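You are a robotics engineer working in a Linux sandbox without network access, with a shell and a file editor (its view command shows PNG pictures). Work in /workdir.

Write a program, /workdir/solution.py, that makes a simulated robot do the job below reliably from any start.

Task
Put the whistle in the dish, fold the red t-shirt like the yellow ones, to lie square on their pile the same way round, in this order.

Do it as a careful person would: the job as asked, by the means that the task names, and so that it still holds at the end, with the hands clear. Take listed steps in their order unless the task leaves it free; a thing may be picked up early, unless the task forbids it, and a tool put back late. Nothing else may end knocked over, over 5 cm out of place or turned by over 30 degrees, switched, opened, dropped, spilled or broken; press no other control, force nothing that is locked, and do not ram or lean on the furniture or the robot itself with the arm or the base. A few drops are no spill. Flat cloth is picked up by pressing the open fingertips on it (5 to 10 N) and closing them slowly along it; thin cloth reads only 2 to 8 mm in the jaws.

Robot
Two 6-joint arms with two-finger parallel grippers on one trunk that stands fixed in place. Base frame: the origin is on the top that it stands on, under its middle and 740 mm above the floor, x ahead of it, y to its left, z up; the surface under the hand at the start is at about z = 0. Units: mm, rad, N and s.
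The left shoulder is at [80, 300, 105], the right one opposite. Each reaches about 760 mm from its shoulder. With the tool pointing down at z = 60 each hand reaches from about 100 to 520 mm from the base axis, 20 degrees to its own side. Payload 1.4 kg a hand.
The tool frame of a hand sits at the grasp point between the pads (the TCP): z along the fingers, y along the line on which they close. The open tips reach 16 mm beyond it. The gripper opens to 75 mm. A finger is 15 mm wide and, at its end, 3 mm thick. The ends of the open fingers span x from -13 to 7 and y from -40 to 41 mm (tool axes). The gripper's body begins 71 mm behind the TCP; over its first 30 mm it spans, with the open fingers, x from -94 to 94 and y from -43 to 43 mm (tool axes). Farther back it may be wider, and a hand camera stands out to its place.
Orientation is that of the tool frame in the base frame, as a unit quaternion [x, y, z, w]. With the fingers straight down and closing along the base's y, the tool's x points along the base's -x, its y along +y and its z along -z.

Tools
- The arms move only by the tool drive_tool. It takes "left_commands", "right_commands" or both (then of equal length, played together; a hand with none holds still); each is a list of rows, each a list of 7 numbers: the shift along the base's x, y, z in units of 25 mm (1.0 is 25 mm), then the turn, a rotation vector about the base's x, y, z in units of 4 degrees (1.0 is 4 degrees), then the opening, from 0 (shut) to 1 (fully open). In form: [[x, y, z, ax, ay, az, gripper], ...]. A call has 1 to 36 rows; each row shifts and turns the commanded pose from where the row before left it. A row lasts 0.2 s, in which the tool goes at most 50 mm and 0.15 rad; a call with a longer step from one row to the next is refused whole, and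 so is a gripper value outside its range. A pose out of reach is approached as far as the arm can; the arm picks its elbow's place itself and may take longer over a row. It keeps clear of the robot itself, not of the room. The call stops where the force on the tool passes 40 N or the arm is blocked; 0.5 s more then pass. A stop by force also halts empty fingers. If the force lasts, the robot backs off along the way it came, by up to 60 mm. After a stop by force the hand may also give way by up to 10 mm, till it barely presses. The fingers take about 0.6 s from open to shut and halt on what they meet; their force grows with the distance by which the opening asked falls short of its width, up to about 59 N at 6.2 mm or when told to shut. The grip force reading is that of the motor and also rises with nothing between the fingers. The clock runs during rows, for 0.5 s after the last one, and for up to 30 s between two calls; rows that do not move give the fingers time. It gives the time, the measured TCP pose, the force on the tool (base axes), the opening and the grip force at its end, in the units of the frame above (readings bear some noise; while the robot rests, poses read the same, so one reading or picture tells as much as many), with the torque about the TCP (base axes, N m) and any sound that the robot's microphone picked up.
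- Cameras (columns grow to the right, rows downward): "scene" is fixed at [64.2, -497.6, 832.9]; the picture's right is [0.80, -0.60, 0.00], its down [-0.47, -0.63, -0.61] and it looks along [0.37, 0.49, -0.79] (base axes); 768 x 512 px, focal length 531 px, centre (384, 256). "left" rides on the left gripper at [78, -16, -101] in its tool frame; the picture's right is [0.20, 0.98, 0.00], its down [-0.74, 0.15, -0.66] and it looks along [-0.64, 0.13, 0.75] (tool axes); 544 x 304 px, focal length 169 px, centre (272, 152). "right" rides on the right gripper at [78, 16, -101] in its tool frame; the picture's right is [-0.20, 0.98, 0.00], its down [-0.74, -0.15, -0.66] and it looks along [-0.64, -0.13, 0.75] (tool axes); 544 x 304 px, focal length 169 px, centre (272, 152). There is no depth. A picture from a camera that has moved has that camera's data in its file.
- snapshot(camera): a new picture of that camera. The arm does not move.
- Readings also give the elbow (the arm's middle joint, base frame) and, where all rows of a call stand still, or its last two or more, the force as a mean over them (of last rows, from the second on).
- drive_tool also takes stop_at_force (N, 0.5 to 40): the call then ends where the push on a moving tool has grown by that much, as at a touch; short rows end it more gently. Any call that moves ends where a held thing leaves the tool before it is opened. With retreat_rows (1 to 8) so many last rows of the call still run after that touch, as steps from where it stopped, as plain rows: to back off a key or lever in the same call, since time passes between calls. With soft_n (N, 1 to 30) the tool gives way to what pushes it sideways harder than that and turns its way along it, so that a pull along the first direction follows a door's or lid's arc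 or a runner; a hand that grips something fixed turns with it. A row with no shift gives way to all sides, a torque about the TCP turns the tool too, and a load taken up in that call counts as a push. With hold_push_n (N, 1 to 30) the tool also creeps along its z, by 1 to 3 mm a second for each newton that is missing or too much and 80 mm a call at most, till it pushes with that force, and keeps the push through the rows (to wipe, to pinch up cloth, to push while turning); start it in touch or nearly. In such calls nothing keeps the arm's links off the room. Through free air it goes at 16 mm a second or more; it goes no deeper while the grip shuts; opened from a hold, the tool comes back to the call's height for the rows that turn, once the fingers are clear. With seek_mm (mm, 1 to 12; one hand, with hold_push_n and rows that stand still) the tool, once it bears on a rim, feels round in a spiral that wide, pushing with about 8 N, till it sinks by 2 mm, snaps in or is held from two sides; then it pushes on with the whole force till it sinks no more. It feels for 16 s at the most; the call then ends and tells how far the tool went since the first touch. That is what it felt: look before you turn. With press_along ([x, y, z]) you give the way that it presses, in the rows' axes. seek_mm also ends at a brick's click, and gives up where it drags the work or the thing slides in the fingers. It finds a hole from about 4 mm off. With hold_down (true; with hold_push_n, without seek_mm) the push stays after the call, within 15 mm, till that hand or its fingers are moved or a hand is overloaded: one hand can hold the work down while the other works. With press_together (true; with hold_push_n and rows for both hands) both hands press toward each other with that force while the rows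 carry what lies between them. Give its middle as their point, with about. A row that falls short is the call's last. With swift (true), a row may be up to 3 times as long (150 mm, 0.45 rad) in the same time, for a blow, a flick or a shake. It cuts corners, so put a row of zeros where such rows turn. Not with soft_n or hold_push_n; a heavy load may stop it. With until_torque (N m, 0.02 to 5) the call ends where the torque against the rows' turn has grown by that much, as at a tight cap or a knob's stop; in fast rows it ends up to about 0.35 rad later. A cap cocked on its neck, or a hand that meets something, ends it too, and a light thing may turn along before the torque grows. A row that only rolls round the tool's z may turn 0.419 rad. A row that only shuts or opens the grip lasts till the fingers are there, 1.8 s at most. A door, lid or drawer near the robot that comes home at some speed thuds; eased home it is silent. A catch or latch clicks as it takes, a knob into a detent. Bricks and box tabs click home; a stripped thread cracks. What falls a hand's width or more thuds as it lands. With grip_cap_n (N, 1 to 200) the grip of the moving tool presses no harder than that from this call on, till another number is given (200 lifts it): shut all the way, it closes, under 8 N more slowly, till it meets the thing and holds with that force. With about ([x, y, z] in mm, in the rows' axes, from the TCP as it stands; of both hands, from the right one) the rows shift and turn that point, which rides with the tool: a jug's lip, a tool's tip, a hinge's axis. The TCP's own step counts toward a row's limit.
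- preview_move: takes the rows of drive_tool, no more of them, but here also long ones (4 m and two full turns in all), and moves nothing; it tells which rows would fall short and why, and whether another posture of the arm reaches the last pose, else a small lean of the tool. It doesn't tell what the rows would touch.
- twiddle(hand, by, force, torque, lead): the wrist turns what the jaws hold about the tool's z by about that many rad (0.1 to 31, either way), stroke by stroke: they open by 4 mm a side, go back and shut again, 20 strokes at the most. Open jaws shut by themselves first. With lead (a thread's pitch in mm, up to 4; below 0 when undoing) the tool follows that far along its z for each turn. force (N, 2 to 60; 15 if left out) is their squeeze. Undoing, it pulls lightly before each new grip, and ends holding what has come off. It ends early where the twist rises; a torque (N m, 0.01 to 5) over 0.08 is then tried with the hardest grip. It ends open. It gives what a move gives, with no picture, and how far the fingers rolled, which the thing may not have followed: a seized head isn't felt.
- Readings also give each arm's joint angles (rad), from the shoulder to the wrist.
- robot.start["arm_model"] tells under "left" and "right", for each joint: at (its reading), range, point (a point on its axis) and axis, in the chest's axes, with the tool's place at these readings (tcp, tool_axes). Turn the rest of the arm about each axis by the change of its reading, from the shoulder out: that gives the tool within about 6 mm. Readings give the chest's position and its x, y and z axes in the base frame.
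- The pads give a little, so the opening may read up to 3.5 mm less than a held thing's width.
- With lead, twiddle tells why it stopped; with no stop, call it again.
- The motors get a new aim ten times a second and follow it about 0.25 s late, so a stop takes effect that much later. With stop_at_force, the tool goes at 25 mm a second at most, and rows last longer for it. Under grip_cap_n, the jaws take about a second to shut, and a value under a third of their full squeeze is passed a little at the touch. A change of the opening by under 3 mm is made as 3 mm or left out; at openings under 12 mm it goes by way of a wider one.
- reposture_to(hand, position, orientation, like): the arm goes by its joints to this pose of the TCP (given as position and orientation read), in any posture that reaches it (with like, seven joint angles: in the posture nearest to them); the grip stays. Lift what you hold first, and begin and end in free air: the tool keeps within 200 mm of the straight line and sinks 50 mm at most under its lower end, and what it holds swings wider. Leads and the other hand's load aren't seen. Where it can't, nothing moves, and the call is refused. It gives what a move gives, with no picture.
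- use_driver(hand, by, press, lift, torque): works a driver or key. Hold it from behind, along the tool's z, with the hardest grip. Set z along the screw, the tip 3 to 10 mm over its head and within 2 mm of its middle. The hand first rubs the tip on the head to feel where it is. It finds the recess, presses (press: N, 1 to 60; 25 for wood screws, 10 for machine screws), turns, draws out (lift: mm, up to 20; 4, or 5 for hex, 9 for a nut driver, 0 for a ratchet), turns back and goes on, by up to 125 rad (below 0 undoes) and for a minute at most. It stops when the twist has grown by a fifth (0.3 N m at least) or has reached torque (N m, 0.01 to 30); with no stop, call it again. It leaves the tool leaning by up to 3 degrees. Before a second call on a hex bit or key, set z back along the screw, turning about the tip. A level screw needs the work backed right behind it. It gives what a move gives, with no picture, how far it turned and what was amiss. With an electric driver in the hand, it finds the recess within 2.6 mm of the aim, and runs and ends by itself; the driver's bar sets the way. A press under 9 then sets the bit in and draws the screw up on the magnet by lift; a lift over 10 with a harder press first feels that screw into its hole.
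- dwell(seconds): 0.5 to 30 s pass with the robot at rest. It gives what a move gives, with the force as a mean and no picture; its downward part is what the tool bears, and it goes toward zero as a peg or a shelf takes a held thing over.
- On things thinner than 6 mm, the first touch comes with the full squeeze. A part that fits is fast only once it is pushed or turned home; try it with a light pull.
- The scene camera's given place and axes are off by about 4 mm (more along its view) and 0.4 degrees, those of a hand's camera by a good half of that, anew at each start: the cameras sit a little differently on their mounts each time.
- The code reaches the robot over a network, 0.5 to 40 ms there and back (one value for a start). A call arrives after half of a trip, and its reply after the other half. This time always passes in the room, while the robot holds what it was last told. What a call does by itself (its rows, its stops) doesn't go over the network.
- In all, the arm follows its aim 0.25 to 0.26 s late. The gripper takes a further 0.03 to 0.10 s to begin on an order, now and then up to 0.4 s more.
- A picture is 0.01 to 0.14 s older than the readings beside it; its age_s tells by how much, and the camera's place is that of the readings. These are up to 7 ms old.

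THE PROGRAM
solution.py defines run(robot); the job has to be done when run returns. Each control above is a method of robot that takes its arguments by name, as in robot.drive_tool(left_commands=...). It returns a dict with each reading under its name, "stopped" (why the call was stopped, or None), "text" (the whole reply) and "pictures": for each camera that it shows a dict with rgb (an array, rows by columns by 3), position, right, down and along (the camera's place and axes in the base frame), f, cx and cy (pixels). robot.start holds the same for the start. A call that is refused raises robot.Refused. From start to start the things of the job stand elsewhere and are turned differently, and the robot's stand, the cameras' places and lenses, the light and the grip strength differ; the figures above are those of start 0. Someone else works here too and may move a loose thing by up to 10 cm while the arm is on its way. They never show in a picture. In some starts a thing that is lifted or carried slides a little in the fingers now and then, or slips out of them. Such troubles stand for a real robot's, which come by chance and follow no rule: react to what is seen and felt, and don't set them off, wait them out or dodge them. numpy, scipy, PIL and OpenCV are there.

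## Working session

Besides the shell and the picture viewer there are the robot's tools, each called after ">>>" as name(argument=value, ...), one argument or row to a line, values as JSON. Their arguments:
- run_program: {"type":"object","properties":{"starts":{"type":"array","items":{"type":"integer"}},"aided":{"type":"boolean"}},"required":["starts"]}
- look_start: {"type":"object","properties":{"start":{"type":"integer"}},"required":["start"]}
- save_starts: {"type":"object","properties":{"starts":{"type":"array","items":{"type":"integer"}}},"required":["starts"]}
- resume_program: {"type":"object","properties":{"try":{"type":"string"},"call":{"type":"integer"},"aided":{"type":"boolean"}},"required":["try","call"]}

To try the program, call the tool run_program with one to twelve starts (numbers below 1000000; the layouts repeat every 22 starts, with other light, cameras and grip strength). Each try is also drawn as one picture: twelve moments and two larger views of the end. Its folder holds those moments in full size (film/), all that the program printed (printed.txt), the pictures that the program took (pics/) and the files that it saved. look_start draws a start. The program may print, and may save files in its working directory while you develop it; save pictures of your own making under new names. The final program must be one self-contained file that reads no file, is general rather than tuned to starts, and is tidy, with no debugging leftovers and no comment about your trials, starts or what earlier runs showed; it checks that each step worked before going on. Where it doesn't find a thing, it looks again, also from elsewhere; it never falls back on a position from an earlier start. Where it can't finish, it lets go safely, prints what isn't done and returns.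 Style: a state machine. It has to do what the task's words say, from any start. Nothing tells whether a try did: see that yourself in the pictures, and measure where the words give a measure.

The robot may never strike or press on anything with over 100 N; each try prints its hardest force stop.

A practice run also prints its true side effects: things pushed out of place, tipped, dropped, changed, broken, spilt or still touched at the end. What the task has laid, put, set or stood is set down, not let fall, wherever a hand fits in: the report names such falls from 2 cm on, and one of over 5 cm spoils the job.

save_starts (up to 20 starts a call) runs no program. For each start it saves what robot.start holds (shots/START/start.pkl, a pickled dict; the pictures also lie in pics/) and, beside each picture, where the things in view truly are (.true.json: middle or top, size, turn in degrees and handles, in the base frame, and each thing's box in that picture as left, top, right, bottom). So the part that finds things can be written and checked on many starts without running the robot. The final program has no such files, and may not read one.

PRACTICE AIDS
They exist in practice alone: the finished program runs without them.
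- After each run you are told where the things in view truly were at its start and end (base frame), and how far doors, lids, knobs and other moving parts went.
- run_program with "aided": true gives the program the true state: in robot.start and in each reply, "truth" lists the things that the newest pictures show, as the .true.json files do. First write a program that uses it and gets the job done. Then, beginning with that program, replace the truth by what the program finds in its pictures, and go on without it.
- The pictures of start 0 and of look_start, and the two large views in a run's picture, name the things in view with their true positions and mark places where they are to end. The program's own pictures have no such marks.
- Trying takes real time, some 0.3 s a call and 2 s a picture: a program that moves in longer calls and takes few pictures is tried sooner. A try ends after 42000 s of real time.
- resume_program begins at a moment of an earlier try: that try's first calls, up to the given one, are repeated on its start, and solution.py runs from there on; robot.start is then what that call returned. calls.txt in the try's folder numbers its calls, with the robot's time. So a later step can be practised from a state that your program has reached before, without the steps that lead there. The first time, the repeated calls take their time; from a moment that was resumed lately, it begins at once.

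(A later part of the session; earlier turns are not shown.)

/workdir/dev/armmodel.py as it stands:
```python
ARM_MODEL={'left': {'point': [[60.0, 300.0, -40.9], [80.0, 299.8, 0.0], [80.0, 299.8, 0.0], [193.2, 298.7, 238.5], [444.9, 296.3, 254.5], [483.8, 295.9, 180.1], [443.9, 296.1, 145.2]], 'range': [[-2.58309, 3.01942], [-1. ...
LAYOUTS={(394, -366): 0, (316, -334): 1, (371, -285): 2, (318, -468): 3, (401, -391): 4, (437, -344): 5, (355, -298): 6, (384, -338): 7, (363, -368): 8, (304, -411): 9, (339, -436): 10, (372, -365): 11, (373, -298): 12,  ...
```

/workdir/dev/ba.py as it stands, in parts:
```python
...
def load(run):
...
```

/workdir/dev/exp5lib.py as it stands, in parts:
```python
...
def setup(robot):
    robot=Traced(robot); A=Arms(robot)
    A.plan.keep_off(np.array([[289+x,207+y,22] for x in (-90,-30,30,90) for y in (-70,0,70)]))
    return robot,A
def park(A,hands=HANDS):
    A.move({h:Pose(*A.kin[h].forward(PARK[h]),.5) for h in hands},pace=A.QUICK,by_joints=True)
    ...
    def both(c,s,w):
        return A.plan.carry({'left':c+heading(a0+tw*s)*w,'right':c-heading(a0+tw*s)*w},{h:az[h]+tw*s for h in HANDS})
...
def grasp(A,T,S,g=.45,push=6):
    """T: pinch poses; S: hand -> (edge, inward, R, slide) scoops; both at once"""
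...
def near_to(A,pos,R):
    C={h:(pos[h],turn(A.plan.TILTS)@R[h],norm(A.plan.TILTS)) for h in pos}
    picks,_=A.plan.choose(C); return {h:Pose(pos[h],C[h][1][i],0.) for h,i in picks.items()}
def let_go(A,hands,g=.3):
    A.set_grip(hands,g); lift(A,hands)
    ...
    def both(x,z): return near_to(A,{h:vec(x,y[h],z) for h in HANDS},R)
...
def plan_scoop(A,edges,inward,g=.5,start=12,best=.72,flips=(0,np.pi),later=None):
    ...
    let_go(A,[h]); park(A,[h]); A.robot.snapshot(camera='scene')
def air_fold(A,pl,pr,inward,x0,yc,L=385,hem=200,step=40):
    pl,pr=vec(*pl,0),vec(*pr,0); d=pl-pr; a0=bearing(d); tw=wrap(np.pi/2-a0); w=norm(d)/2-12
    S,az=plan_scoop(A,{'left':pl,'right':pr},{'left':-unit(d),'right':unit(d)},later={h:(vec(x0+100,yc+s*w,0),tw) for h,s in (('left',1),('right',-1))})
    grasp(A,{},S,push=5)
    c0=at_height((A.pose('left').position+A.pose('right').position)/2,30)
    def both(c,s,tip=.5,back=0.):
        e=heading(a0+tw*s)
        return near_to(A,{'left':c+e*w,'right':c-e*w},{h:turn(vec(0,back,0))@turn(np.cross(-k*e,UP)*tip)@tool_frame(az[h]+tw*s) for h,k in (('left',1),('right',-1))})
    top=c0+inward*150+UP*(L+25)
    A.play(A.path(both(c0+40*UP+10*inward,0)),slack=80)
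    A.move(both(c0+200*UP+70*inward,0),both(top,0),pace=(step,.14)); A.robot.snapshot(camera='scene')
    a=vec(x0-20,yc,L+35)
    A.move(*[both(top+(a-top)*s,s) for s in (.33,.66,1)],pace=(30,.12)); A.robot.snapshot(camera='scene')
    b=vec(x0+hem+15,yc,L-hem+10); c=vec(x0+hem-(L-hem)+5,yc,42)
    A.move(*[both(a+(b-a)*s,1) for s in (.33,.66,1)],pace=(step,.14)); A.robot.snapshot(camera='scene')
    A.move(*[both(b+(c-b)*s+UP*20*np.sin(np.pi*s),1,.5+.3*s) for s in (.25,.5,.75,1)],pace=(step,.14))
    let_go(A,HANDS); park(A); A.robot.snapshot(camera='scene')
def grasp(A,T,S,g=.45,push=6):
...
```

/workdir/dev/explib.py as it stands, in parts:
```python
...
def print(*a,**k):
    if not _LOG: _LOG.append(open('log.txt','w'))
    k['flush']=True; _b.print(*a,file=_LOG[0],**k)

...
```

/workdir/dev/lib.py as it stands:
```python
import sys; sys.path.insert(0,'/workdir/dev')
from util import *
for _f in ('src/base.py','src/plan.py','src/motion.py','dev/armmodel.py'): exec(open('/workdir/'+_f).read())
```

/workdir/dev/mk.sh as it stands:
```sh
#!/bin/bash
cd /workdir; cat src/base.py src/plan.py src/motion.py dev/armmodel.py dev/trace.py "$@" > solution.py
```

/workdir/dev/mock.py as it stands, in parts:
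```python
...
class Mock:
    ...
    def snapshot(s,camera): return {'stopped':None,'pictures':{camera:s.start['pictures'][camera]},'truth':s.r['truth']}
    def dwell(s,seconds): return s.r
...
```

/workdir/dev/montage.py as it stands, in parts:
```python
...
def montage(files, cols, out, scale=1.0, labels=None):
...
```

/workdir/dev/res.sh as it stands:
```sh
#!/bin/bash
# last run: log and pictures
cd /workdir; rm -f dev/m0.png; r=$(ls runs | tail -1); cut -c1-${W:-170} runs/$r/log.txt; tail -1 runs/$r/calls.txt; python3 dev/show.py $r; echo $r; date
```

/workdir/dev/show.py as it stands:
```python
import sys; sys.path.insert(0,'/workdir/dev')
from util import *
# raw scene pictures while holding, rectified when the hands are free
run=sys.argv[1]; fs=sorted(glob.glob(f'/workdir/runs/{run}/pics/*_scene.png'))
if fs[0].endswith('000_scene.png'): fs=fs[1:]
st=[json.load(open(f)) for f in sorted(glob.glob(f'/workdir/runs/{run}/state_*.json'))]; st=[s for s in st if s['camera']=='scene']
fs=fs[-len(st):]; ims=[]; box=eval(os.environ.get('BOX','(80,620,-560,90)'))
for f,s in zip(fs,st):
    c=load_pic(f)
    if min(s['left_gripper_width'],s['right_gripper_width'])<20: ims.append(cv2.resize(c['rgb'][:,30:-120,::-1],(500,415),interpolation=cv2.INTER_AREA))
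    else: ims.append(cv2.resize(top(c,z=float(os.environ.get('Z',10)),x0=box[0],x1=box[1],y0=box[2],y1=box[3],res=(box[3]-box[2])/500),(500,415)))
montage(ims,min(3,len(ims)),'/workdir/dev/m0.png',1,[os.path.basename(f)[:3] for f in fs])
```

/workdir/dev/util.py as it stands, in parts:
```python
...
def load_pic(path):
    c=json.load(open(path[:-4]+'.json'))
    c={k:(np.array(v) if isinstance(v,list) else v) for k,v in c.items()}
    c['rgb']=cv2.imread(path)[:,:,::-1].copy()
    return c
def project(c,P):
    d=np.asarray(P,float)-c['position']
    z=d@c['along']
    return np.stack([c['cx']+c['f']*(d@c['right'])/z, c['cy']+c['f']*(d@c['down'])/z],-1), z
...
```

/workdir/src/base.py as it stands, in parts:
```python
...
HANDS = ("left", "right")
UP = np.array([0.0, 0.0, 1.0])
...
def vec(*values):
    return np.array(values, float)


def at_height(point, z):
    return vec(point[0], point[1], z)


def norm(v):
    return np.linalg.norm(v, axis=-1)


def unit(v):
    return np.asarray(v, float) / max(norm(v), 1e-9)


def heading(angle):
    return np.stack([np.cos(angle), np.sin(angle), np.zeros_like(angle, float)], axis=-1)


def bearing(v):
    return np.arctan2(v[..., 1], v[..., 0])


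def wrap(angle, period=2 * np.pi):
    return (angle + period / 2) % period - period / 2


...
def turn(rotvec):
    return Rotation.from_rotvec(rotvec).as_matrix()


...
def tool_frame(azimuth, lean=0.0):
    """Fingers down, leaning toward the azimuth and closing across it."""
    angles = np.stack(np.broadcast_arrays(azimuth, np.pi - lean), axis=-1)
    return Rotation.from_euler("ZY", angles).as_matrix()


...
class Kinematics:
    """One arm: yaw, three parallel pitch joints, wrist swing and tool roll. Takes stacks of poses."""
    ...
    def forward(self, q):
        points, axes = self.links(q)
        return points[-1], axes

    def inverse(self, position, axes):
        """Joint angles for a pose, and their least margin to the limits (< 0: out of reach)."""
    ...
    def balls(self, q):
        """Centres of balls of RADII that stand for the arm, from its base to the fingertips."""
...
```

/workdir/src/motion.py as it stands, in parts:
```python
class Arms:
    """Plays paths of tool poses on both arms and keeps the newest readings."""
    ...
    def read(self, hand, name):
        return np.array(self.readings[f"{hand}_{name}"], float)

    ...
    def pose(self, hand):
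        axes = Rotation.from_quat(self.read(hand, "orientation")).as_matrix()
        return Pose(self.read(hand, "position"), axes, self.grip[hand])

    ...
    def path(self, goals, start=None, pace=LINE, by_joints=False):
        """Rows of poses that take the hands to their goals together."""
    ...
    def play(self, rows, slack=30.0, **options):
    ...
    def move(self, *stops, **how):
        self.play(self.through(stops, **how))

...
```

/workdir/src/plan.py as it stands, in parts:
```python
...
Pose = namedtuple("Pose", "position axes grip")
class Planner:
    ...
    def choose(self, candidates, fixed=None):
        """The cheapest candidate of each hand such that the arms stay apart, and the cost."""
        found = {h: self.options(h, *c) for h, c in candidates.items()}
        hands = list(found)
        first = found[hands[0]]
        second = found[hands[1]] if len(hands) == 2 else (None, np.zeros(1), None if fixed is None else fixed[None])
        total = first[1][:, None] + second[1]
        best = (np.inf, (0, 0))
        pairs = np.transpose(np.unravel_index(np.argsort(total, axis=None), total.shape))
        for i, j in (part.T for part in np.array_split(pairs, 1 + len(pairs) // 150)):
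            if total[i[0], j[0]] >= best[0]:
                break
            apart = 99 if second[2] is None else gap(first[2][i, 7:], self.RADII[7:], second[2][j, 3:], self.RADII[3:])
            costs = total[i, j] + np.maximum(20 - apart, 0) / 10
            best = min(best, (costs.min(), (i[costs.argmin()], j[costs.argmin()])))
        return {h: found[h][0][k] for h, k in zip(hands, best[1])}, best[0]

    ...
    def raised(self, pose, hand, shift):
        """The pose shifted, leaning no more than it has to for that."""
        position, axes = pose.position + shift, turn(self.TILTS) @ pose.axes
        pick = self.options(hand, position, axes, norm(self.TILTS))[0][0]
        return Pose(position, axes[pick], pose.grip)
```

>>> resume_program(
  try="029_start4",
  call=72,
  aided=true,
)

```text
start 4: the program crashed; ended at 112 s after 1 calls; force stops 0; side effects: none; picture: runs/033_start4/film.png
truly, at the start (base frame, mm): whistle middle [488.0, 130.0, 11.0], turned 105.0 degrees; dish top [506.0, 265.0, 4.0], turned -18.0 degrees; red t-shirt middle [401.0, -391.0, 28.0], its own corners (two of the hem, then the upper outer ends) [[405.0, -331.0, 36.0], [426.0, -384.0, 1.0], [391.0, -445.0, 1.0], [363.0, -290.0, 15.0]], the middle of its top edge [341.0, -391.0, 2.0], 20% lying open; dish middle [506.0, 265.0, 9.0], turned -18.0 degrees; folded yellow t-shirt middle [289.0, 207.0, 39.0], turned 91.0 degrees; folded yellow t-shirt middle [285.0, 209.0, 18.0], turned 90.0 degrees; laundry board middle [288.0, 208.0, 4.0], turned 91.0 degrees
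truly, at the end (base frame, mm): whistle middle [488.0, 130.0, 11.0], turned 105.0 degrees; dish top [506.0, 265.0, 4.0], turned -18.0 degrees; red t-shirt middle [281.0, -139.0, 9.0], its own corners (two of the hem, then the upper outer ends) [[324.0, -364.0, 10.0], [220.0, -346.0, 23.0], [322.0, -24.0, 7.0], [263.0, -31.0, 34.0]], the middle of its top edge [287.0, 55.0, 2.0], 56% lying open; folded yellow t-shirt middle [289.0, 207.0, 39.0], turned 91.0 degrees; folded yellow t-shirt middle [285.0, 209.0, 18.0], turned 90.0 degrees; laundry board middle [288.0, 208.0, 4.0], turned 91.0 degrees; dish middle [506.0, 265.0, 9.0], turned -18.0 degrees; handmill base middle [330.0, -100.0, -241.0], turned 90.0 degrees; scrap tin middle [330.0, 100.0, -315.0], turned 90.0 degrees
Traceback (most recent call last):
  File "solution.py", line 630, in run
    air_fold(A,(186,18),(384,10),vec(0,-1,0),245,-130)
    ~~~~~~~~^^^^^^^^^^^^^^^^^^^^^^^^^^^^^^^^^^^^^^^^^^
  File "solution.py", line 602, in air_fold
    grasp(A,{},S,push=5)
    ~~~~~^^^^^^^^^^^^^^^
  File "solution.py", line 621, in grasp
    A.move({h:A.plan.raised(p,h,60*UP) for h,p in Q.items()},pace=A.QUICK,by_joints=True)
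    ~~~~~~^^^^^^^^^^^^^^^^^^^^^^^^^^^^^^^^^^^^^^^^^^^^^^^^^^^^^^^^^^^^^^^^^^^^^^^^^^^^^^^
  File "solution.py", line 324, in move
    self.play(self.through(stops, **how))
    ~~~~~~~~~^^^^^^^^^^^^^^^^^^^^^^^^^^^^
  File "solution.py", line 321, in play
    raise Stuck("a hand fell short of its goal")
<run_path>.Stuck: a hand fell short of its goal
```

```bash
cd /workdir; cut -c1-400 runs/033_start4/log.txt; python3 - <<'EOF'
import cv2,glob,numpy as np
im=cv2.imread('/workdir/runs/033_start4/film.png'); cv2.imwrite('/workdir/dev/m1.png',im[600:,:640])
EOF
```

```text
scoop 1.43 {'left': array([ 35.,   0.,  15., 180.]), 'right': array([  0.,   5.,   0., 180.])}
[1] w2 t111.6 | l [184, 13, 98] F[0, -1, 0] w37.8 g0 | r [412, -32, 115] F[-4, -3, -2] w37.3 g0  right hand out of reach, approached as far as the arm can: row 10 (row 10: the arm would meet the other arm; short by 60.0 mm and 0.175 rad)
```

View /workdir/dev/m1.png

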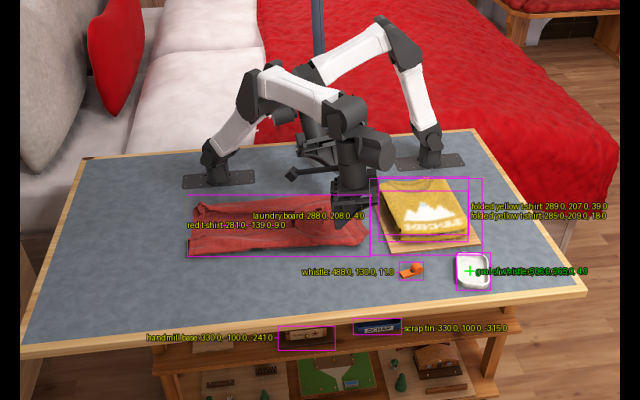

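```bash
cd /workdir; cat dev/fitcaps.py | head -40; python3 - <<'EOF'
exec(open('/workdir/dev/lib.py').read())
print(np.round(ARM_MODEL['left']['range'],2))
log=print
exec(open('/workdir/dev/exp5lib.py').read())
class R: start={'arm_model':ARM_MODEL,'left_gripper_width':75,'right_gripper_width':75}
A=Arms(R)
S,az=plan_scoop(A,{'left':vec(186,18,0),'right':vec(384,10,0)},{'left':vec(1,0,0),'right':vec(-1,0,0)})
for dz in (0,60):
    B={}
    for h,(edge,inw,Rm,d) in S.items():
        side=Rm[:,1]*np.sign(-Rm[:,1]@inw); p=Pose(vec(*edge,8)-12*inw-16*Rm[:,2]-side*20,Rm,.5)
        p=A.plan.raised(p,h,dz*UP); q=A.kin[h].inverse(*p[:2])[0]; B[h]=A.kin[h].balls(q); print(h,q.round(2))
    D=norm(B['left'][:,None]-B['right'][None])-Kinematics.RADII[:,None]-Kinematics.RADII
    i,j=np.unravel_index(D.argmin(),D.shape); print(D.min(),i,j,B['left'][i].round(),B['right'][j].round())
EOF
```

```text
import json,re,collections,sys
sys.path[:0]=['/workdir/src','/workdir/dev']
from base import *
from armmodel import ARM_MODEL
K={h:Kinematics(h,ARM_MODEL[h]) for h in HANDS}
D=sum([json.load(open(f'/workdir/runs/009_start{s}/previews.json')) for s in range(4)],[])
names=['base','shoulder','upper','elbow','fore','wrist','swing','motor','body','rail','cam','finger','tip']
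def spheres(h,q):
    P,R=K[h].links(np.array(q)); s=-K[h].sign
    S=[(K[h].base+UP*30,0),(K[h].base+UP*65,0),(P[0],1)]
    S+=[(P[0]+(P[1]-P[0])*t,2) for t in (.2,.4,.6,.8)]+[(P[1],3)]
    S+=[(P[1]+(P[2]-P[1])*t,4) for t in (.2,.4,.6,.8)]+[(P[2],5),(P[3],6)]
    T=lambda *v:P[4]+R@vec(*v)
    S+=[(T(0,0,-160),7),(T(0,0,-120),7),(T(0,0,-85),8),(T(0,40,-85),9),(T(0,-40,-85),9),(T(80,-16*s,-101),10),(T(45,-8*s,-101),12),(T(0,0,-45),11),(T(0,0,-5),12)]
    return np.array([x for x,_ in S]),np.array([i for _,i in S])
X=[];Y=[];kind=[]
for d in D:
    t=d['text']
    if d['kind']=='base':
        if 'short' in t and 'body' not in t: continue
        M=np.min([np.linalg.norm((lambda P:P[12:,None]-P[None,:6])(spheres('right',r['right'])[0]),axis=2) for r in d['path'][-3:]],0)
        I=spheres('right',d['q']['right'])[1]; X.append((M,I[12:],I[:6])); Y.append('short' in t); kind.append(0)
    else:
        if 'short' in t and 'other arm' not in t: continue
        M=np.min([np.linalg.norm(spheres('left',r['left'])[0][:,None]-spheres('right',r['right'])[0][None],axis=2) for r in d['path'][-5:]],0)
        I=spheres('right',d['q']['right'])[1]; X.append((M,I,I)); Y.append('short' in t); kind.append(1)
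Y=np.array(Y); kind=np.array(kind)
r0=vec(45,45,35,45,32,40,40,35,40,25,20,30,20)
def clr(r): return np.array([(M-r[a][:,None]-r[b][None]).min() for M,a,b in X])
def loss(r): c=clr(r); return np.logaddexp(0,np.where(Y,c,-c)/3).sum()+((r-r0)**2).sum()/200
r=optimize.minimize(loss,r0,method='L-BFGS-B').x; c=clr(r)
print(dict(zip(names,r.round())))
for k in (0,1):
    m=kind==k; print(k,'acc',np.mean((c[m]<0)==Y[m]),'max clearance of a meeting',np.sort(c[m&Y])[-6:].round(),'min of a clear',np.sort(c[m&~Y])[:6].round())
[[-2.58  3.02]
 [-1.54  2.06]
 [ 0.    0.  ]
 [ 0.03  3.05]
 [-1.54  1.54]
 [ 0.03  3.11]
 [-2.06  2.06]]
scoop 1.14 {'left': array([ 30.,   0.,   0., 180.]), 'right': array([  0.,   5.,   0., 180.])}
left [-1.45  0.29  1.96  0.82 -0.52  0.14]
right [ 0.82  0.79  1.12  1.17 -0.06 -0.75]
68.46508883978177 13 6 [100. -26. 176.] [ 176. -176.  254.]
left [-1.45  0.22  1.81  1.05 -0.52  0.14]
right [ 0.82  0.8   0.87  1.42 -0.06 -0.75]
51.54028555282375 13 6 [100. -26. 236.] [ 177. -175.  253.]
```

```bash
cd /workdir; python3 - <<'EOF'
s=open('dev/exp5lib.py').read()
s=s.replace("def air_fold(A,pl,pr,inward,x0,yc,L=385,hem=200,step=40):","def air_fold(A,pl,pr,inward,x0,yc,dirs,L=385,hem=200,step=40):")
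s=s.replace("{'left':-unit(d),'right':unit(d)},later","dirs,later")
s=s.replace("    c0=at_height((A.pose('left').position+A.pose('right').position)/2,30)\n    def both(c,s,tip=.5,back=0.):","    c0=at_height((A.pose('left').position+A.pose('right').position)/2,30); d=(A.pose('left').position-A.pose('right').position)*vec(1,1,0); a0=bearing(d); w=norm(d)/2+3\n    def both(c,s,tip=.5,back=0.):")
s=s.replace("turn(np.cross(-k*e,UP)*tip)@tool_frame(az[h]+tw*s)","turn(np.cross(-k*vec(0,1,0),UP)*tip)@tool_frame(az[h]+tw*s)")
s=s.replace("    grasp(A,{},S,push=5)\n    c0=at","    grasp(A,{},S,push=5); tw=wrap(np.pi/2-bearing(A.pose('left').position-A.pose('right').position))\n    c0=at")
open('dev/exp5lib.py','w').write(s)
s=open('src/plan.py').read()
s=s.replace("np.maximum(20 - apart, 0) / 10","np.maximum(35 - apart, 0) / 15")
open('src/plan.py','w').write(s)
EOF
cat > dev/exp5.py <<'EOF'
def run(robot):
    robot,A=setup(robot)
    air_fold(A,(190,46),(384,10),vec(0,-1,0),245,-130,{'left':heading(np.array(-.9)),'right':vec(-1,0,0)})
    robot.dwell(seconds=.5)
EOF
dev/mk.sh dev/exp5lib.py dev/exp5.py; python3 dev/mock.py 4 | cut -c1-110
```

```text
=== start 4
scoop 1.19 {'left': array([40.,  0.,  0.,  0.]), 'right': array([  0.,   5.,   0., 180.])}
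[1] w0 t1.7 | l [186, 51, 93] F[0, 0, -1] w37.5 g0 | r [376, 9, 84] F[0, 0, 0] w37.5 g0  
[2] w0 t3.2 | l [186, 51, 33] F[0, 0, -1] w37.5 g0 | r [376, 9, 24] F[0, 0, 0] w37.5 g0  
[3] w0 t6.3 | l [199, 34, 21] F[0, 0, -1] w3 g15 | r [359, 9, 24] F[0, 0, 0] w3 g15  
[4] w0 t7.6 | l [196, 25, 66] F[0, 0, -1] w3 g15 | r [362, -2, 66] F[0, 0, 0] w3 g15  
[5] w0 t10.3 | l [196, -115, 440] F[0, 0, -1] w3 g15 | r [362, -142, 440] F[0, 0, 0] w3 g15  
[6] snap 1 scene {'own_corners': [[361.8, -141.9, 440.0], [361.8, -141.9, 90.0], [361.8, -141.9, -10.0], [361.
[7] w0 t13.6 | l [225, -46, 420] F[0, 0, -1] w3 g15 | r [225, -214, 420] F[0, 0, 0] w3 g15  
[8] snap 2 scene {'own_corners': [[225.0, -213.9, 420.0], [225.0, -213.9, 70.0], [225.0, -213.9, -30.0], [225.
[9] w0 t15.9 | l [460, -46, 195] F[0, 0, -1] w3 g15 | r [460, -214, 195] F[0, 0, 0] w3 g15  
[10] snap 3 scene {'own_corners': [[225.0, -213.9, 420.0], [225.0, -213.9, 70.0], [225.0, -213.9, -30.0], [225
[11] w0 t18.0 | l [265, -46, 42] F[0, 0, -1] w3 g15 | r [265, -214, 42] F[0, 0, 0] w3 g15  
[12] w0 t18.7 | l [265, -46, 42] F[0, 0, -1] w22.5 g0 | r [265, -214, 42] F[0, 0, 0] w22.5 g0  
[13] w0 t19.8 | l [265, -25, 108] F[0, 0, -1] w22.5 g0 | r [265, -235, 108] F[0, 0, 0] w22.5 g0  
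[14] w0 t22.1 | l [197, 514, 443] F[0, 0, -1] w37.5 g0 | r [197, -514, 443] F[0, 0, 0] w37.5 g0  
[15] snap 4 scene {'own_corners': [[225.0, -213.9, 420.0], [225.0, -213.9, 70.0], [225.0, -213.9, -30.0], [225
[16] w0 t22.1 | l [197, 514, 443] F[0, 0, -1] w37.5 g0 | r [197, -514, 443] F[0, 0, 0] w37.5 g0  
```

>>> resume_program(
  try="029_start4",
  call=72,
  aided=true,
)

```text
start 4: the program ran to its end; ended at 139 s after 16 calls; force stops 0; side effects: none; picture: runs/034_start4/film.png
truly, at the start (base frame, mm): whistle middle [488.0, 130.0, 11.0], turned 105.0 degrees; dish top [506.0, 265.0, 4.0], turned -18.0 degrees; red t-shirt middle [401.0, -391.0, 28.0], its own corners (two of the hem, then the upper outer ends) [[405.0, -331.0, 36.0], [426.0, -384.0, 1.0], [391.0, -445.0, 1.0], [363.0, -290.0, 15.0]], the middle of its top edge [341.0, -391.0, 2.0], 20% lying open; dish middle [506.0, 265.0, 9.0], turned -18.0 degrees; folded yellow t-shirt middle [289.0, 207.0, 39.0], turned 91.0 degrees; folded yellow t-shirt middle [285.0, 209.0, 18.0], turned 90.0 degrees; laundry board middle [288.0, 208.0, 4.0], turned 91.0 degrees
truly, at the end (base frame, mm): whistle middle [488.0, 130.0, 11.0], turned 105.0 degrees; dish top [506.0, 265.0, 4.0], turned -18.0 degrees; red t-shirt middle [313.0, -141.0, 16.0], its own corners (two of the hem, then the upper outer ends) [[189.0, -201.0, 10.0], [180.0, -124.0, 21.0], [349.0, -134.0, 15.0], [317.0, -148.0, 5.0]], the middle of its top edge [306.0, -106.0, 34.0], 29% lying open
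```

```bash
cd /workdir; W=150 Z=20 BOX="(120,520,-380,100)" dev/res.sh
```

```text
scoop 1.19 {'left': array([40.,  0.,  0.,  0.]), 'right': array([  0.,   5.,   0., 180.])}
[1] w2 t111.7 | l [192, 49, 98] F[1, 0, 1] w37.8 g0 | r [377, 9, 87] F[-3, -3, -2] w37.3 g0 
[2] w7 t113.2 | l [191, 36, 52] F[0, 0, 4] w37.6 g0 | r [376, 10, 26] F[-1, -2, 1] w37.3 g0 
[3] w37 t116.3 | l [204, 20, 34] F[-1, 0, 4] w2.8 g58 | r [371, 10, 18] F[3, 2, 5] w2.9 g58 
[4] w51 t117.7 | l [196, 21, 65] F[-2, 1, 0] w2.8 g58 | r [361, -3, 67] F[2, 2, 1] w2.9 g58 
[5] w75 t120.6 | l [203, -126, 437] F[0, 2, -4] w2.6 g58 | r [372, -136, 439] F[-1, 0, -2] w2.9 g58 
[6] snap 1 scene {'own_corners': [[382.0, -205.0, 66.0], [215.0, -176.0, 24.0], [318.0, -151.0, 349.0], [318.0, -177.0, 346.0]], 'neck': [288.0, -106.
[7] w101 t124.2 | l [220, -45, 423] F[0, 1, -4] w2.6 g58 | r [231, -221, 426] F[0, 0, 1] w2.9 g58 
[8] snap 2 scene {'own_corners': [[182.0, -194.0, 35.0], [183.0, -138.0, 22.0], [252.0, -146.0, 336.0], [204.0, -168.0, 315.0]], 'neck': [262.0, -121.
[9] w116 t126.6 | l [456, -41, 202] F[-2, 1, -2] w2.6 g58 | r [458, -218, 194] F[-2, 0, -1] w2.9 g58 
[10] snap 3 scene {'own_corners': [[196.0, -202.0, 15.0], [185.0, -123.0, 22.0], [458.0, -138.0, 111.0], [399.0, -155.0, 91.0]], 'neck': [502.0, -122.
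[11] w133 t128.8 | l [279, -48, 36] F[2, -2, 1] w2.5 g58 | r [268, -212, 41] F[2, 0, 1] w2.9 g58 
[12] w170 t134.3 | l [275, -49, 37] F[3, 0, 2] w22.6 g0 | r [268, -212, 41] F[2, 0, 0] w22.9 g0 
[13] w179 t135.5 | l [269, -23, 92] F[0, 0, -1] w22.6 g0 | r [262, -233, 102] F[0, 0, -1] w22.9 g0 
[14] w184 t137.8 | l [198, 511, 447] F[0, -1, -2] w37.4 g0 | r [204, -521, 447] F[0, 0, -2] w37.9 g0 
[15] snap 4 scene {'own_corners': [[189.0, -201.0, 10.0], [180.0, -124.0, 21.0], [349.0, -134.0, 15.0], [317.0, -148.0, 5.0]], 'neck': [306.0, -106.0,
[16] w186 t138.8 | l [198, 511, 447] F[0, 0, -1] w37.4 g0 | r [204, -521, 447] F[1, 1, -1] w37.9 g0 
88 138.8 s dwell
034_start4
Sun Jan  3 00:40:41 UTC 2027
```

View /workdir/dev/m0.png

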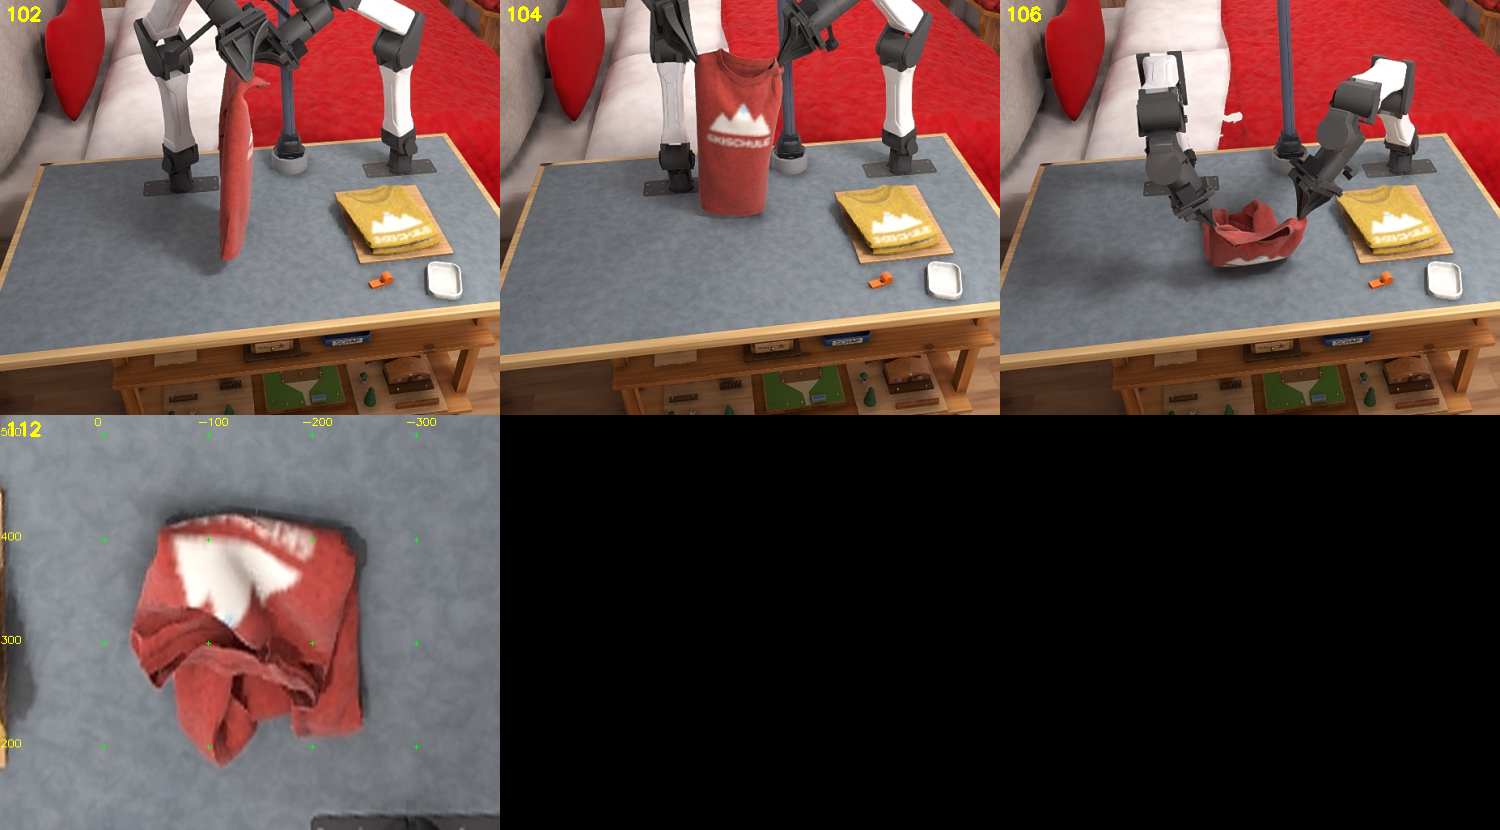

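```bash
cd /workdir; cat >> dev/exp5lib.py <<'EOF'
def hang_lay(A,pl,pr,pile,L=205,step=35):
    pl,pr=vec(*pl,0),vec(*pr,0); d=pl-pr; Y=vec(0,1,0)
    S,az=plan_scoop(A,{'left':pl,'right':pr},{'left':-unit(d),'right':unit(d)})
    grasp(A,{},S,push=5)
    c0=at_height((A.pose('left').position+A.pose('right').position)/2,30); d=(A.pose('left').position-A.pose('right').position)*vec(1,1,0); a0=bearing(d); w=norm(d)/2+3; tw=wrap(np.pi/2-a0)
    def both(c,s,tip=.5,back=0.):
        e=heading(a0+tw*s)
        return near_to(A,{'left':c+e*w,'right':c-e*w},{h:turn(vec(0,back,0))@turn(np.cross(-k*Y,UP)*tip)@tool_frame(az[h]+tw*s) for h,k in (('left',1),('right',-1))})
    top=c0+vec(-80,0,L+75)
    A.play(A.path(both(c0+40*UP,0)),slack=80)
    A.move(both(c0+vec(-30,0,130),.5),both(top,1),pace=(step,.14)); A.robot.snapshot(camera='scene')
    a=vec(pile[0]-115+25,pile[1],50+L+25); b=vec(pile[0]+115-20,pile[1],50+40)
    A.move(*[both(top+(a-top)*s+vec(40,0,10)*np.sin(np.pi*s),1,.5,-.3*s) for s in (.33,.66,1)],pace=(30,.12)); A.robot.dwell(seconds=.5); A.robot.snapshot(camera='scene')
    A.move(*[both(a+(b-a)*s,1,.5+.25*s,-.3*(1-s)) for s in (.15,.33,.66,1)],pace=(step,.14))
    let_go(A,HANDS); park(A); A.robot.snapshot(camera='scene')
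EOF
cat > dev/exp5.py <<'EOF'
def run(robot):
    robot,A=setup(robot)
    hang_lay(A,(390,-48),(388,-243),(289,207))
    robot.dwell(seconds=.5)
EOF
dev/mk.sh dev/exp5lib.py dev/exp5.py; python3 dev/mock.py 4 | cut -c1-110
```

```text
=== start 4
scoop 0.17 {'left': array([40.,  0.,  0.,  0.]), 'right': array([ 40.,   0.,   0., 180.])}
[1] w0 t1.3 | l [390, -41, 93] F[0, 0, -1] w37.5 g0 | r [388, -250, 93] F[0, 0, 0] w37.5 g0  
[2] w0 t2.8 | l [390, -41, 33] F[0, 0, -1] w37.5 g0 | r [388, -250, 33] F[0, 0, 0] w37.5 g0  
[3] w0 t5.9 | l [390, -63, 21] F[0, 0, -1] w3 g15 | r [388, -228, 21] F[0, 0, 0] w3 g15  
[4] w0 t6.8 | l [390, -60, 66] F[0, 0, -1] w3 g15 | r [388, -231, 66] F[0, 0, 0] w3 g15  
[5] w0 t8.9 | l [309, -60, 310] F[0, 0, -1] w3 g15 | r [309, -231, 310] F[0, 0, 0] w3 g15  
[6] snap 1 scene {'own_corners': [[405.0, -331.0, 36.0], [426.0, -384.0, 1.0], [391.0, -445.0, 1.0], [363.0, -
[7] w0 t12.8 | l [199, 293, 280] F[0, 0, -1] w3 g15 | r [199, 121, 280] F[0, 0, 0] w3 g15  
[8] w0 t12.8 | l [199, 293, 280] F[0, 0, -1] w3 g15 | r [199, 121, 280] F[0, 0, 0] w3 g15  
[9] snap 2 scene {'own_corners': [[405.0, -331.0, 36.0], [426.0, -384.0, 1.0], [391.0, -445.0, 1.0], [363.0, -
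[10] w0 t15.5 | l [384, 293, 90] F[0, 0, -1] w3 g15 | r [384, 121, 90] F[0, 0, 0] w3 g15  
[11] w0 t16.2 | l [384, 293, 90] F[0, 0, -1] w22.5 g0 | r [384, 121, 90] F[0, 0, 0] w22.5 g0  
[12] w0 t17.3 | l [384, 313, 157] F[0, 0, -1] w22.5 g0 | r [384, 101, 157] F[0, 0, 0] w22.5 g0  
[13] w0 t19.8 | l [197, 514, 443] F[0, 0, -1] w37.5 g0 | r [197, -514, 443] F[0, 0, 0] w37.5 g0  
[14] snap 3 scene {'own_corners': [[405.0, -331.0, 36.0], [426.0, -384.0, 1.0], [391.0, -445.0, 1.0], [363.0, 
[15] w0 t19.8 | l [197, 514, 443] F[0, 0, -1] w37.5 g0 | r [197, -514, 443] F[0, 0, 0] w37.5 g0  
```

>>> resume_program(
  try="034_start4",
  call=88,
  aided=true,
)

```text
start 4: the program ran to its end; ended at 163 s after 15 calls; force stops 0; side effects: none; picture: runs/035_start4/film.png
truly, at the start (base frame, mm): whistle middle [488.0, 130.0, 11.0], turned 105.0 degrees; dish top [506.0, 265.0, 4.0], turned -18.0 degrees; red t-shirt middle [401.0, -391.0, 28.0], its own corners (two of the hem, then the upper outer ends) [[405.0, -331.0, 36.0], [426.0, -384.0, 1.0], [391.0, -445.0, 1.0], [363.0, -290.0, 15.0]], the middle of its top edge [341.0, -391.0, 2.0], 20% lying open; dish middle [506.0, 265.0, 9.0], turned -18.0 degrees; folded yellow t-shirt middle [289.0, 207.0, 39.0], turned 91.0 degrees; folded yellow t-shirt middle [285.0, 209.0, 18.0], turned 90.0 degrees; laundry board middle [288.0, 208.0, 4.0], turned 91.0 degrees
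truly, at the end (base frame, mm): whistle middle [488.0, 130.0, 11.0], turned 105.0 degrees; dish top [506.0, 265.0, 4.0], turned -18.0 degrees; red t-shirt middle [292.0, 204.0, 64.0], its own corners (two of the hem, then the upper outer ends) [[168.0, 123.0, 54.0], [299.0, 248.0, 51.0], [241.0, 273.0, 49.0], [242.0, 169.0, 59.0]], the middle of its top edge [212.0, 245.0, 52.0], 29% lying open
```

```bash
cd /workdir; W=150 Z=65 BOX="(100,480,-20,436)" dev/res.sh
```

```text
scoop 0.17 {'left': array([40.,  0.,  0.,  0.]), 'right': array([ 40.,   0.,   0., 180.])}
[1] w2 t141.4 | l [394, -41, 102] F[1, 0, 1] w37.4 g0 | r [381, -247, 98] F[1, -1, 1] w37.9 g0 
[2] w8 t142.9 | l [388, -40, 37] F[-2, 0, 1] w37.4 g0 | r [392, -249, 33] F[0, 0, 2] w37.9 g0 
[3] w32 t146.1 | l [393, -71, 29] F[0, 1, 6] w3.5 g24 | r [394, -220, 22] F[-1, -1, 4] w3.0 g39 
[4] w42 t147.1 | l [384, -62, 62] F[0, 0, 0] w3.4 g23 | r [390, -223, 64] F[0, 2, 0] w2.9 g39 
[5] w57 t149.2 | l [318, -65, 296] F[-2, 0, -3] w3.2 g23 | r [317, -232, 310] F[-1, 2, -2] w2.9 g38 
[6] snap 1 scene {'own_corners': [[280.0, -254.0, 84.0], [361.0, -96.0, 18.0], [296.0, -81.0, 124.0], [319.0, -199.0, 158.0]], 'neck': [268.0, -121.0,
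[7] w83 t153.4 | l [199, 287, 289] F[2, -1, 0] w3.2 g23 | r [195, 129, 283] F[-1, -2, -1] w2.9 g38 
[8] w90 t154.4 | l [199, 287, 289] F[1, -1, 0] w3.2 g23 | r [195, 129, 283] F[0, -2, -2] w2.9 g38 
[9] snap 2 scene {'own_corners': [[170.0, 124.0, 58.0], [299.0, 247.0, 51.0], [205.0, 281.0, 108.0], [195.0, 172.0, 134.0]], 'neck': [171.0, 247.0, 10
[10] w113 t157.4 | l [377, 285, 91] F[-3, 0, -1] w3.1 g21 | r [380, 131, 92] F[-3, -2, 0] w2.8 g38 
[11] w121 t158.3 | l [378, 285, 91] F[-2, -1, 0] w22.1 g0 | r [382, 132, 92] F[-1, -1, -1] w22.8 g0 
[12] w128 t159.5 | l [381, 305, 154] F[0, -1, -1] w22.1 g0 | r [383, 113, 144] F[-1, -1, -1] w22.8 g0 
[13] w130 t162.4 | l [198, 514, 440] F[0, -1, -2] w37.1 g0 | r [199, -522, 455] F[1, 1, 0] w37.8 g0 
[14] snap 3 scene {'own_corners': [[168.0, 123.0, 54.0], [299.0, 248.0, 51.0], [241.0, 273.0, 49.0], [242.0, 169.0, 59.0]], 'neck': [212.0, 245.0, 52.
[15] w131 t163.4 | l [198, 514, 440] F[0, 0, -2] w37.1 g0 | r [198, -522, 455] F[0, 0, -1] w37.8 g0 
103 163.4 s dwell
035_start4
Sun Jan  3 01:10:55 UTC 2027
```

View /workdir/dev/m0.png

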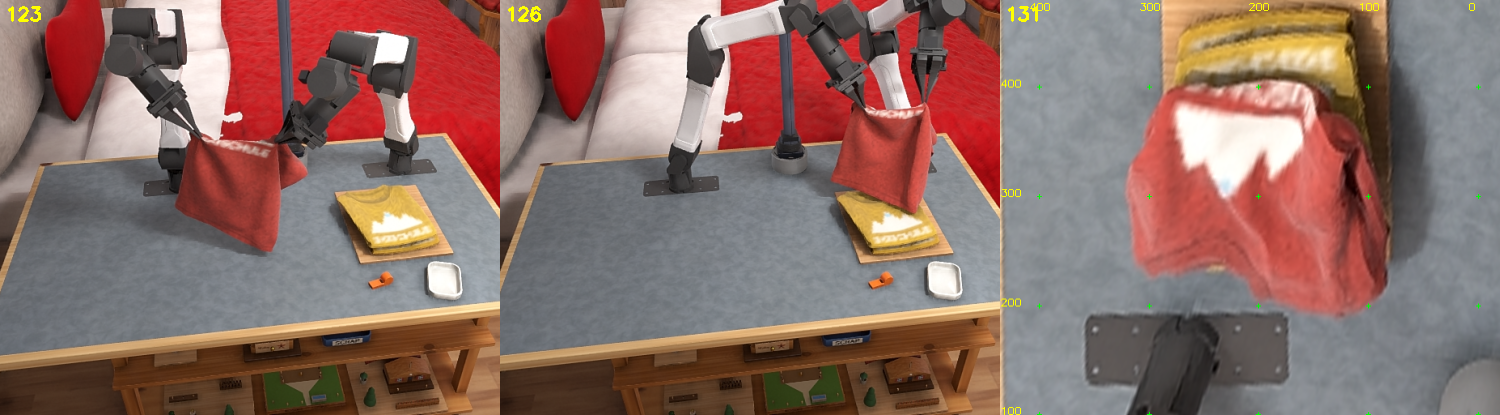

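```bash
cd /workdir; python3 - <<'EOF'
exec(open('/workdir/dev/lib.py').read())
K=Kinematics('left',ARM_MODEL['left'])
print(K.low.round(2),K.high.round(2))
rng=np.random.default_rng(0)
q=rng.uniform(K.low+.08,K.high-.08,(1500000,6)); q[:,0]=0
p,R=K.forward(q); r=norm((p-K.base)[:,:2]); tilt=np.degrees(np.arccos(-R[:,2,2]))
sw=(p-R@K.TOOL-K.base)[:,0]
for z in (400,430,465,490):
    m=(abs(p[:,2]-z)<6)&((p-K.base)[:,0]>0)
    for nm,mm in (('fwd',m&(sw>25)),('any',m)):
        print(z,nm,[ (t,int(np.sort(r[mm&(tilt<t)])[3]) if (mm&(tilt<t)).sum()>4 else None) for t in (30,45,60,75,90,105)])
rows=[]
for s in range(22):
    T=json.load(open(f'shots/{s}/pics/000_scene.true.json'))['things']
    Y=[t for t in T if t['name'].startswith('folded')]
    if not Y: print(s,'none'); continue
    t=max(Y,key=lambda t:t['middle'][2]); c=np.array(t['middle']); a=np.radians(t['turned'] if 'turned' in t else t.get('turn',90))
    if s==0: print(t)
    rows.append((s,c[0],c[1],round(np.degrees(a)),round(np.hypot(c[0]-80-60,c[1]+85-300))))
print(rows)
EOF
```

```text
[-3.02 -1.54  0.64 -1.54 -1.54 -2.06] [2.58 2.06 3.05 1.54 1.54 2.06]
400 fwd [(30, None), (45, None), (60, 184), (75, 168), (90, 166), (105, 165)]
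400 any [(30, None), (45, None), (60, 184), (75, 79), (90, 28), (105, 22)]
430 fwd [(30, None), (45, None), (60, 235), (75, 173), (90, 166), (105, 165)]
430 any [(30, None), (45, None), (60, 235), (75, 98), (90, 27), (105, 15)]
465 fwd [(30, None), (45, None), (60, 265), (75, 178), (90, 171), (105, 169)]
465 any [(30, None), (45, None), (60, 265), (75, 129), (90, 41), (105, 22)]
490 fwd [(30, None), (45, None), (60, None), (75, 185), (90, 170), (105, 168)]
490 any [(30, None), (45, None), (60, None), (75, 153), (90, 50), (105, 17)]Traceback (most recent call last):
  File "<stdin>", line 17, in <module>
  File "<stdin>", line 17, in <lambda>
KeyError: 'middle'
```

```bash
cd /workdir; python3 - <<'EOF'
import json,numpy as np
T=json.load(open('shots/0/pics/000_scene.true.json'))
for t in T['things']: print(t)
print([k for k in T])
EOF
```

```text
{'name': 'whistle', 'centre': [472.0, 152.0, 11.0], 'size': [51.0, 18.0, 22.0], 'yaw': 66.0, 'tilt': 0, 'foot_top_z': [0.0, 22.0], 'box': [346, 197, 360, 221]}
{'name': 'dish', 'top': [505.0, 248.0, 4.0], 'size': [88.0, 58.0], 'yaw': -170.0}
{'name': 'red t-shirt', 'centre': [394.0, -366.0, 28.0], 'corners': [[282.0, -382.0, 2.0], [452.0, -463.0, 11.0], [487.0, -339.0, 33.0], [372.0, -258.0, 9.0]], 'top_z': 85.0, 'own_corners': [[420.0, -312.0, 36.0], [419.0, -369.0, 1.0], [364.0, -412.0, 1.0], [396.0, -258.0, 15.0]], 'lies_open': 0.2, 'neck': [337.0, -343.0, 2.0], 'box': [437, 367, 576, 488]}
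{'name': 'folded yellow t-shirt', 'centre': [282.0, 242.0, 39.0], 'size': [189.0, 229.0, 21.0], 'yaw': 86.0, 'tilt': 0, 'foot_top_z': [29.0, 50.0], 'box': [186, 170, 313, 263]}
{'name': 'folded yellow t-shirt', 'centre': [279.0, 248.0, 18.0], 'size': [189.0, 229.0, 21.0], 'yaw': 86.0, 'tilt': 0, 'foot_top_z': [6.0, 30.0], 'box': [190, 220, 314, 269]}
{'name': 'dish', 'centre': [505.0, 248.0, 9.0], 'size': [100.0, 70.0, 18.0], 'yaw': -170.0, 'tilt': 0, 'foot_top_z': [0.0, 18.0], 'box': [316, 158, 364, 195]}
{'name': 'laundry board', 'centre': [281.0, 244.0, 4.0], 'size': [220.0, 270.0, 8.0], 'yaw': 86.0, 'tilt': 0, 'foot_top_z': [0.0, 8.0], 'box': [168, 169, 334, 293]}
['time_s', 'things']
```

```bash
cd /workdir; python3 - <<'EOF'
import json,numpy as np,pickle
for s in range(22):
    T=json.load(open(f'shots/{s}/pics/000_scene.true.json'))['things']
    Y=[t for t in T if t['name'].startswith('folded')]
    if not Y: print(s,'none'); continue
    t=max(Y,key=lambda t:t['centre'][2]); c=np.array(t['centre'][:2]); a=np.radians(t['yaw'])
    e=np.array([np.cos(a),np.sin(a)]); o=np.array([e[1],-e[0]])
    p=c-80*o+85*e-[60,300]
    cam=json.load(open(f'shots/{s}/pics/000_scene.json'))
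    print(s,c,t['yaw'],p.round(),round(np.hypot(*p)),'cam',np.round(cam['position']),np.round(cam['along'],2))
EOF
```

```text
0 [282. 242.] 86.0 [148.  32.] 152 cam [  64. -498.  833.] [ 0.37  0.49 -0.79]
1 [280. 222.] 84.0 [149.  15.] 150 cam [ 151. -497.  899.] [ 0.16  0.54 -0.83]
2 [292. 261.] 83.0 [163.  55.] 172 cam [-345. -732.  825.] [ 0.59  0.6  -0.54]
3 [262. 121.] 92.0 [119. -97.] 153 cam [-270. -307.  822.] [ 0.67  0.19 -0.72]
4 [289. 207.] 91.0 [148.  -9.] 148 cam [1330. -184.  887.] [-0.78  0.1  -0.61]
5 [291. 261.] 90.0 [151.  46.] 158 cam [ 240. -474.  888.] [ 0.19  0.52 -0.83]
6 [288. 255.] 92.0 [145.  37.] 150 cam [ 251. -474.  880.] [ 0.03  0.53 -0.84]
7 [293. 225.] 89.0 [154.  11.] 155 cam [  16. -533.  784.] [ 0.41  0.56 -0.71]
8 [282. 194.] 79.0 [160.  -7.] 160 cam [ 735. -667. 1130.] [-0.36  0.48 -0.8 ]
9 [255. 109.] 84.0 [124. -98.] 158 cam [ 948. -704.  953.] [-0.55  0.5  -0.67]
10 [281. 125.] 100.0 [ 127. -105.] 165 cam [ 129. -684.  976.] [-0.01  0.52 -0.86]
11 [304. 216.] 101.0 [149. -16.] 150 cam [ 718. -652.  639.] [-0.47  0.64 -0.61]
12 [288. 210.] 96.0 [140. -14.] 140 cam [  41. -500.  786.] [ 0.37  0.57 -0.74]
13 [309. 186.] 95.0 [162. -36.] 166 cam [-204. -492.  627.] [ 0.68  0.51 -0.52]
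14 [292. 208.] 87.0 [157.  -3.] 157 cam [ 208. -605.  782.] [ 0.06  0.67 -0.74]
15 [285. 182.] 83.0 [156. -24.] 158 cam [-356. -728.  853.] [ 0.61  0.57 -0.55]
16 [296. 243.] 89.0 [157.  29.] 160 cam [ -62. -661.  958.] [ 0.22  0.54 -0.81]
17 [299. 209.] 82.0 [172.   4.] 172 cam [ 123. -477.  878.] [ 0.31  0.47 -0.83]
18 [302. 257.] 91.0 [161.  41.] 166 cam [ 316. -550.  833.] [-0.06  0.59 -0.8 ]
19 [301. 232.] 87.0 [166.  21.] 167 cam [ 350. -539.  889.] [-0.07  0.54 -0.84]
20 [309. 268.] 88.0 [172.  56.] 181 cam [1016.  133.  713.] [-0.76 -0.08 -0.65]
21 [292. 282.] 92.0 [149.  64.] 162 cam [670. 682. 609.] [-0.42 -0.7  -0.57]
```

```bash
cd /workdir; cat > dev/cover.py <<'EOF'
exec(open('/workdir/dev/lib.py').read())
K={h:Kinematics(h,ARM_MODEL[h]) for h in HANDS}
ims=[]
for s in range(22):
    c=load_pic(f'shots/{s}/pics/000_scene.png')
    res=5.; xs=np.arange(640,0,-res); ys=np.arange(420,-760,-res); X,Y=np.meshgrid(xs,ys,indexing='ij'); P=np.stack([X,Y,0*X],-1)
    uv,d=project(c,P); vis=(uv[...,0]>2)&(uv[...,0]<766)&(uv[...,1]>2)&(uv[...,1]<510)
    D=P-c['position']; D/=norm(D)[...,None]
    def hidden(B,R):
        o=B-c['position']; t=D@o.T; return (((o*o).sum(1)-t*t)<R*R).any(-1)
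    work=(X>110)&(X<540)&(Y>-560)&(Y<100)
    hid=hidden(np.array([[0,0,z] for z in range(0,900,20)]),np.full(45,22))
    pick=[]
    for h,sg in (('left',1),('right',-1)):
        C=[vec(sg*y,l,e,1.3,0,0) for y in (1.0,1.57,2.2) for l,e in ((-.3,1.0),(-.3,2.0),(.4,1.5))]
        H=[hidden(K[h].balls(q),Kinematics.RADII+5) for q in C]; k=int(np.argmin([(x&work&vis).sum() for x in H])); hid|=H[k]; pick.append(k)
    im=top(c,0,0,640,-760,420,res,False); im[~vis|hid]=(255,0,255)
    cv2.rectangle(im,(int((420-100)/res),int((640-540)/res)),(int((420+560)/res),int((640-110)/res)),(0,255,0),1)
    ims.append(im); print(s,pick,round((work&vis&~hid).sum()/work.sum(),2),end='; ')
montage(ims,5,'/workdir/dev/m1.png',1.25,[str(s) for s in range(22)])
EOF
python3 dev/cover.py
```

```text
0 [0, 8] 0.85; 1 [0, 3] 0.79; 2 [0, 8] 0.69; 3 [0, 8] 0.87; 4 [0, 0] 1.0; 5 [0, 1] 0.72; 6 [0, 3] 0.69; 7 [0, 8] 0.75; 8 [0, 0] 0.93; 9 [0, 0] 0.96; 10 [0, 8] 1.0; 11 [0, 0] 0.83; 12 [0, 5] 0.71; 13 [0, 8] 0.59; 14 [0, 3] 0.72; 15 [0, 8] 0.72; 16 [0, 8] 1.0; 17 [0, 8] 0.86; 18 [0, 0] 0.72; 19 [0, 0] 0.83; 20 [0, 0] 0.96; 21 [0, 0] 1.0; 
```

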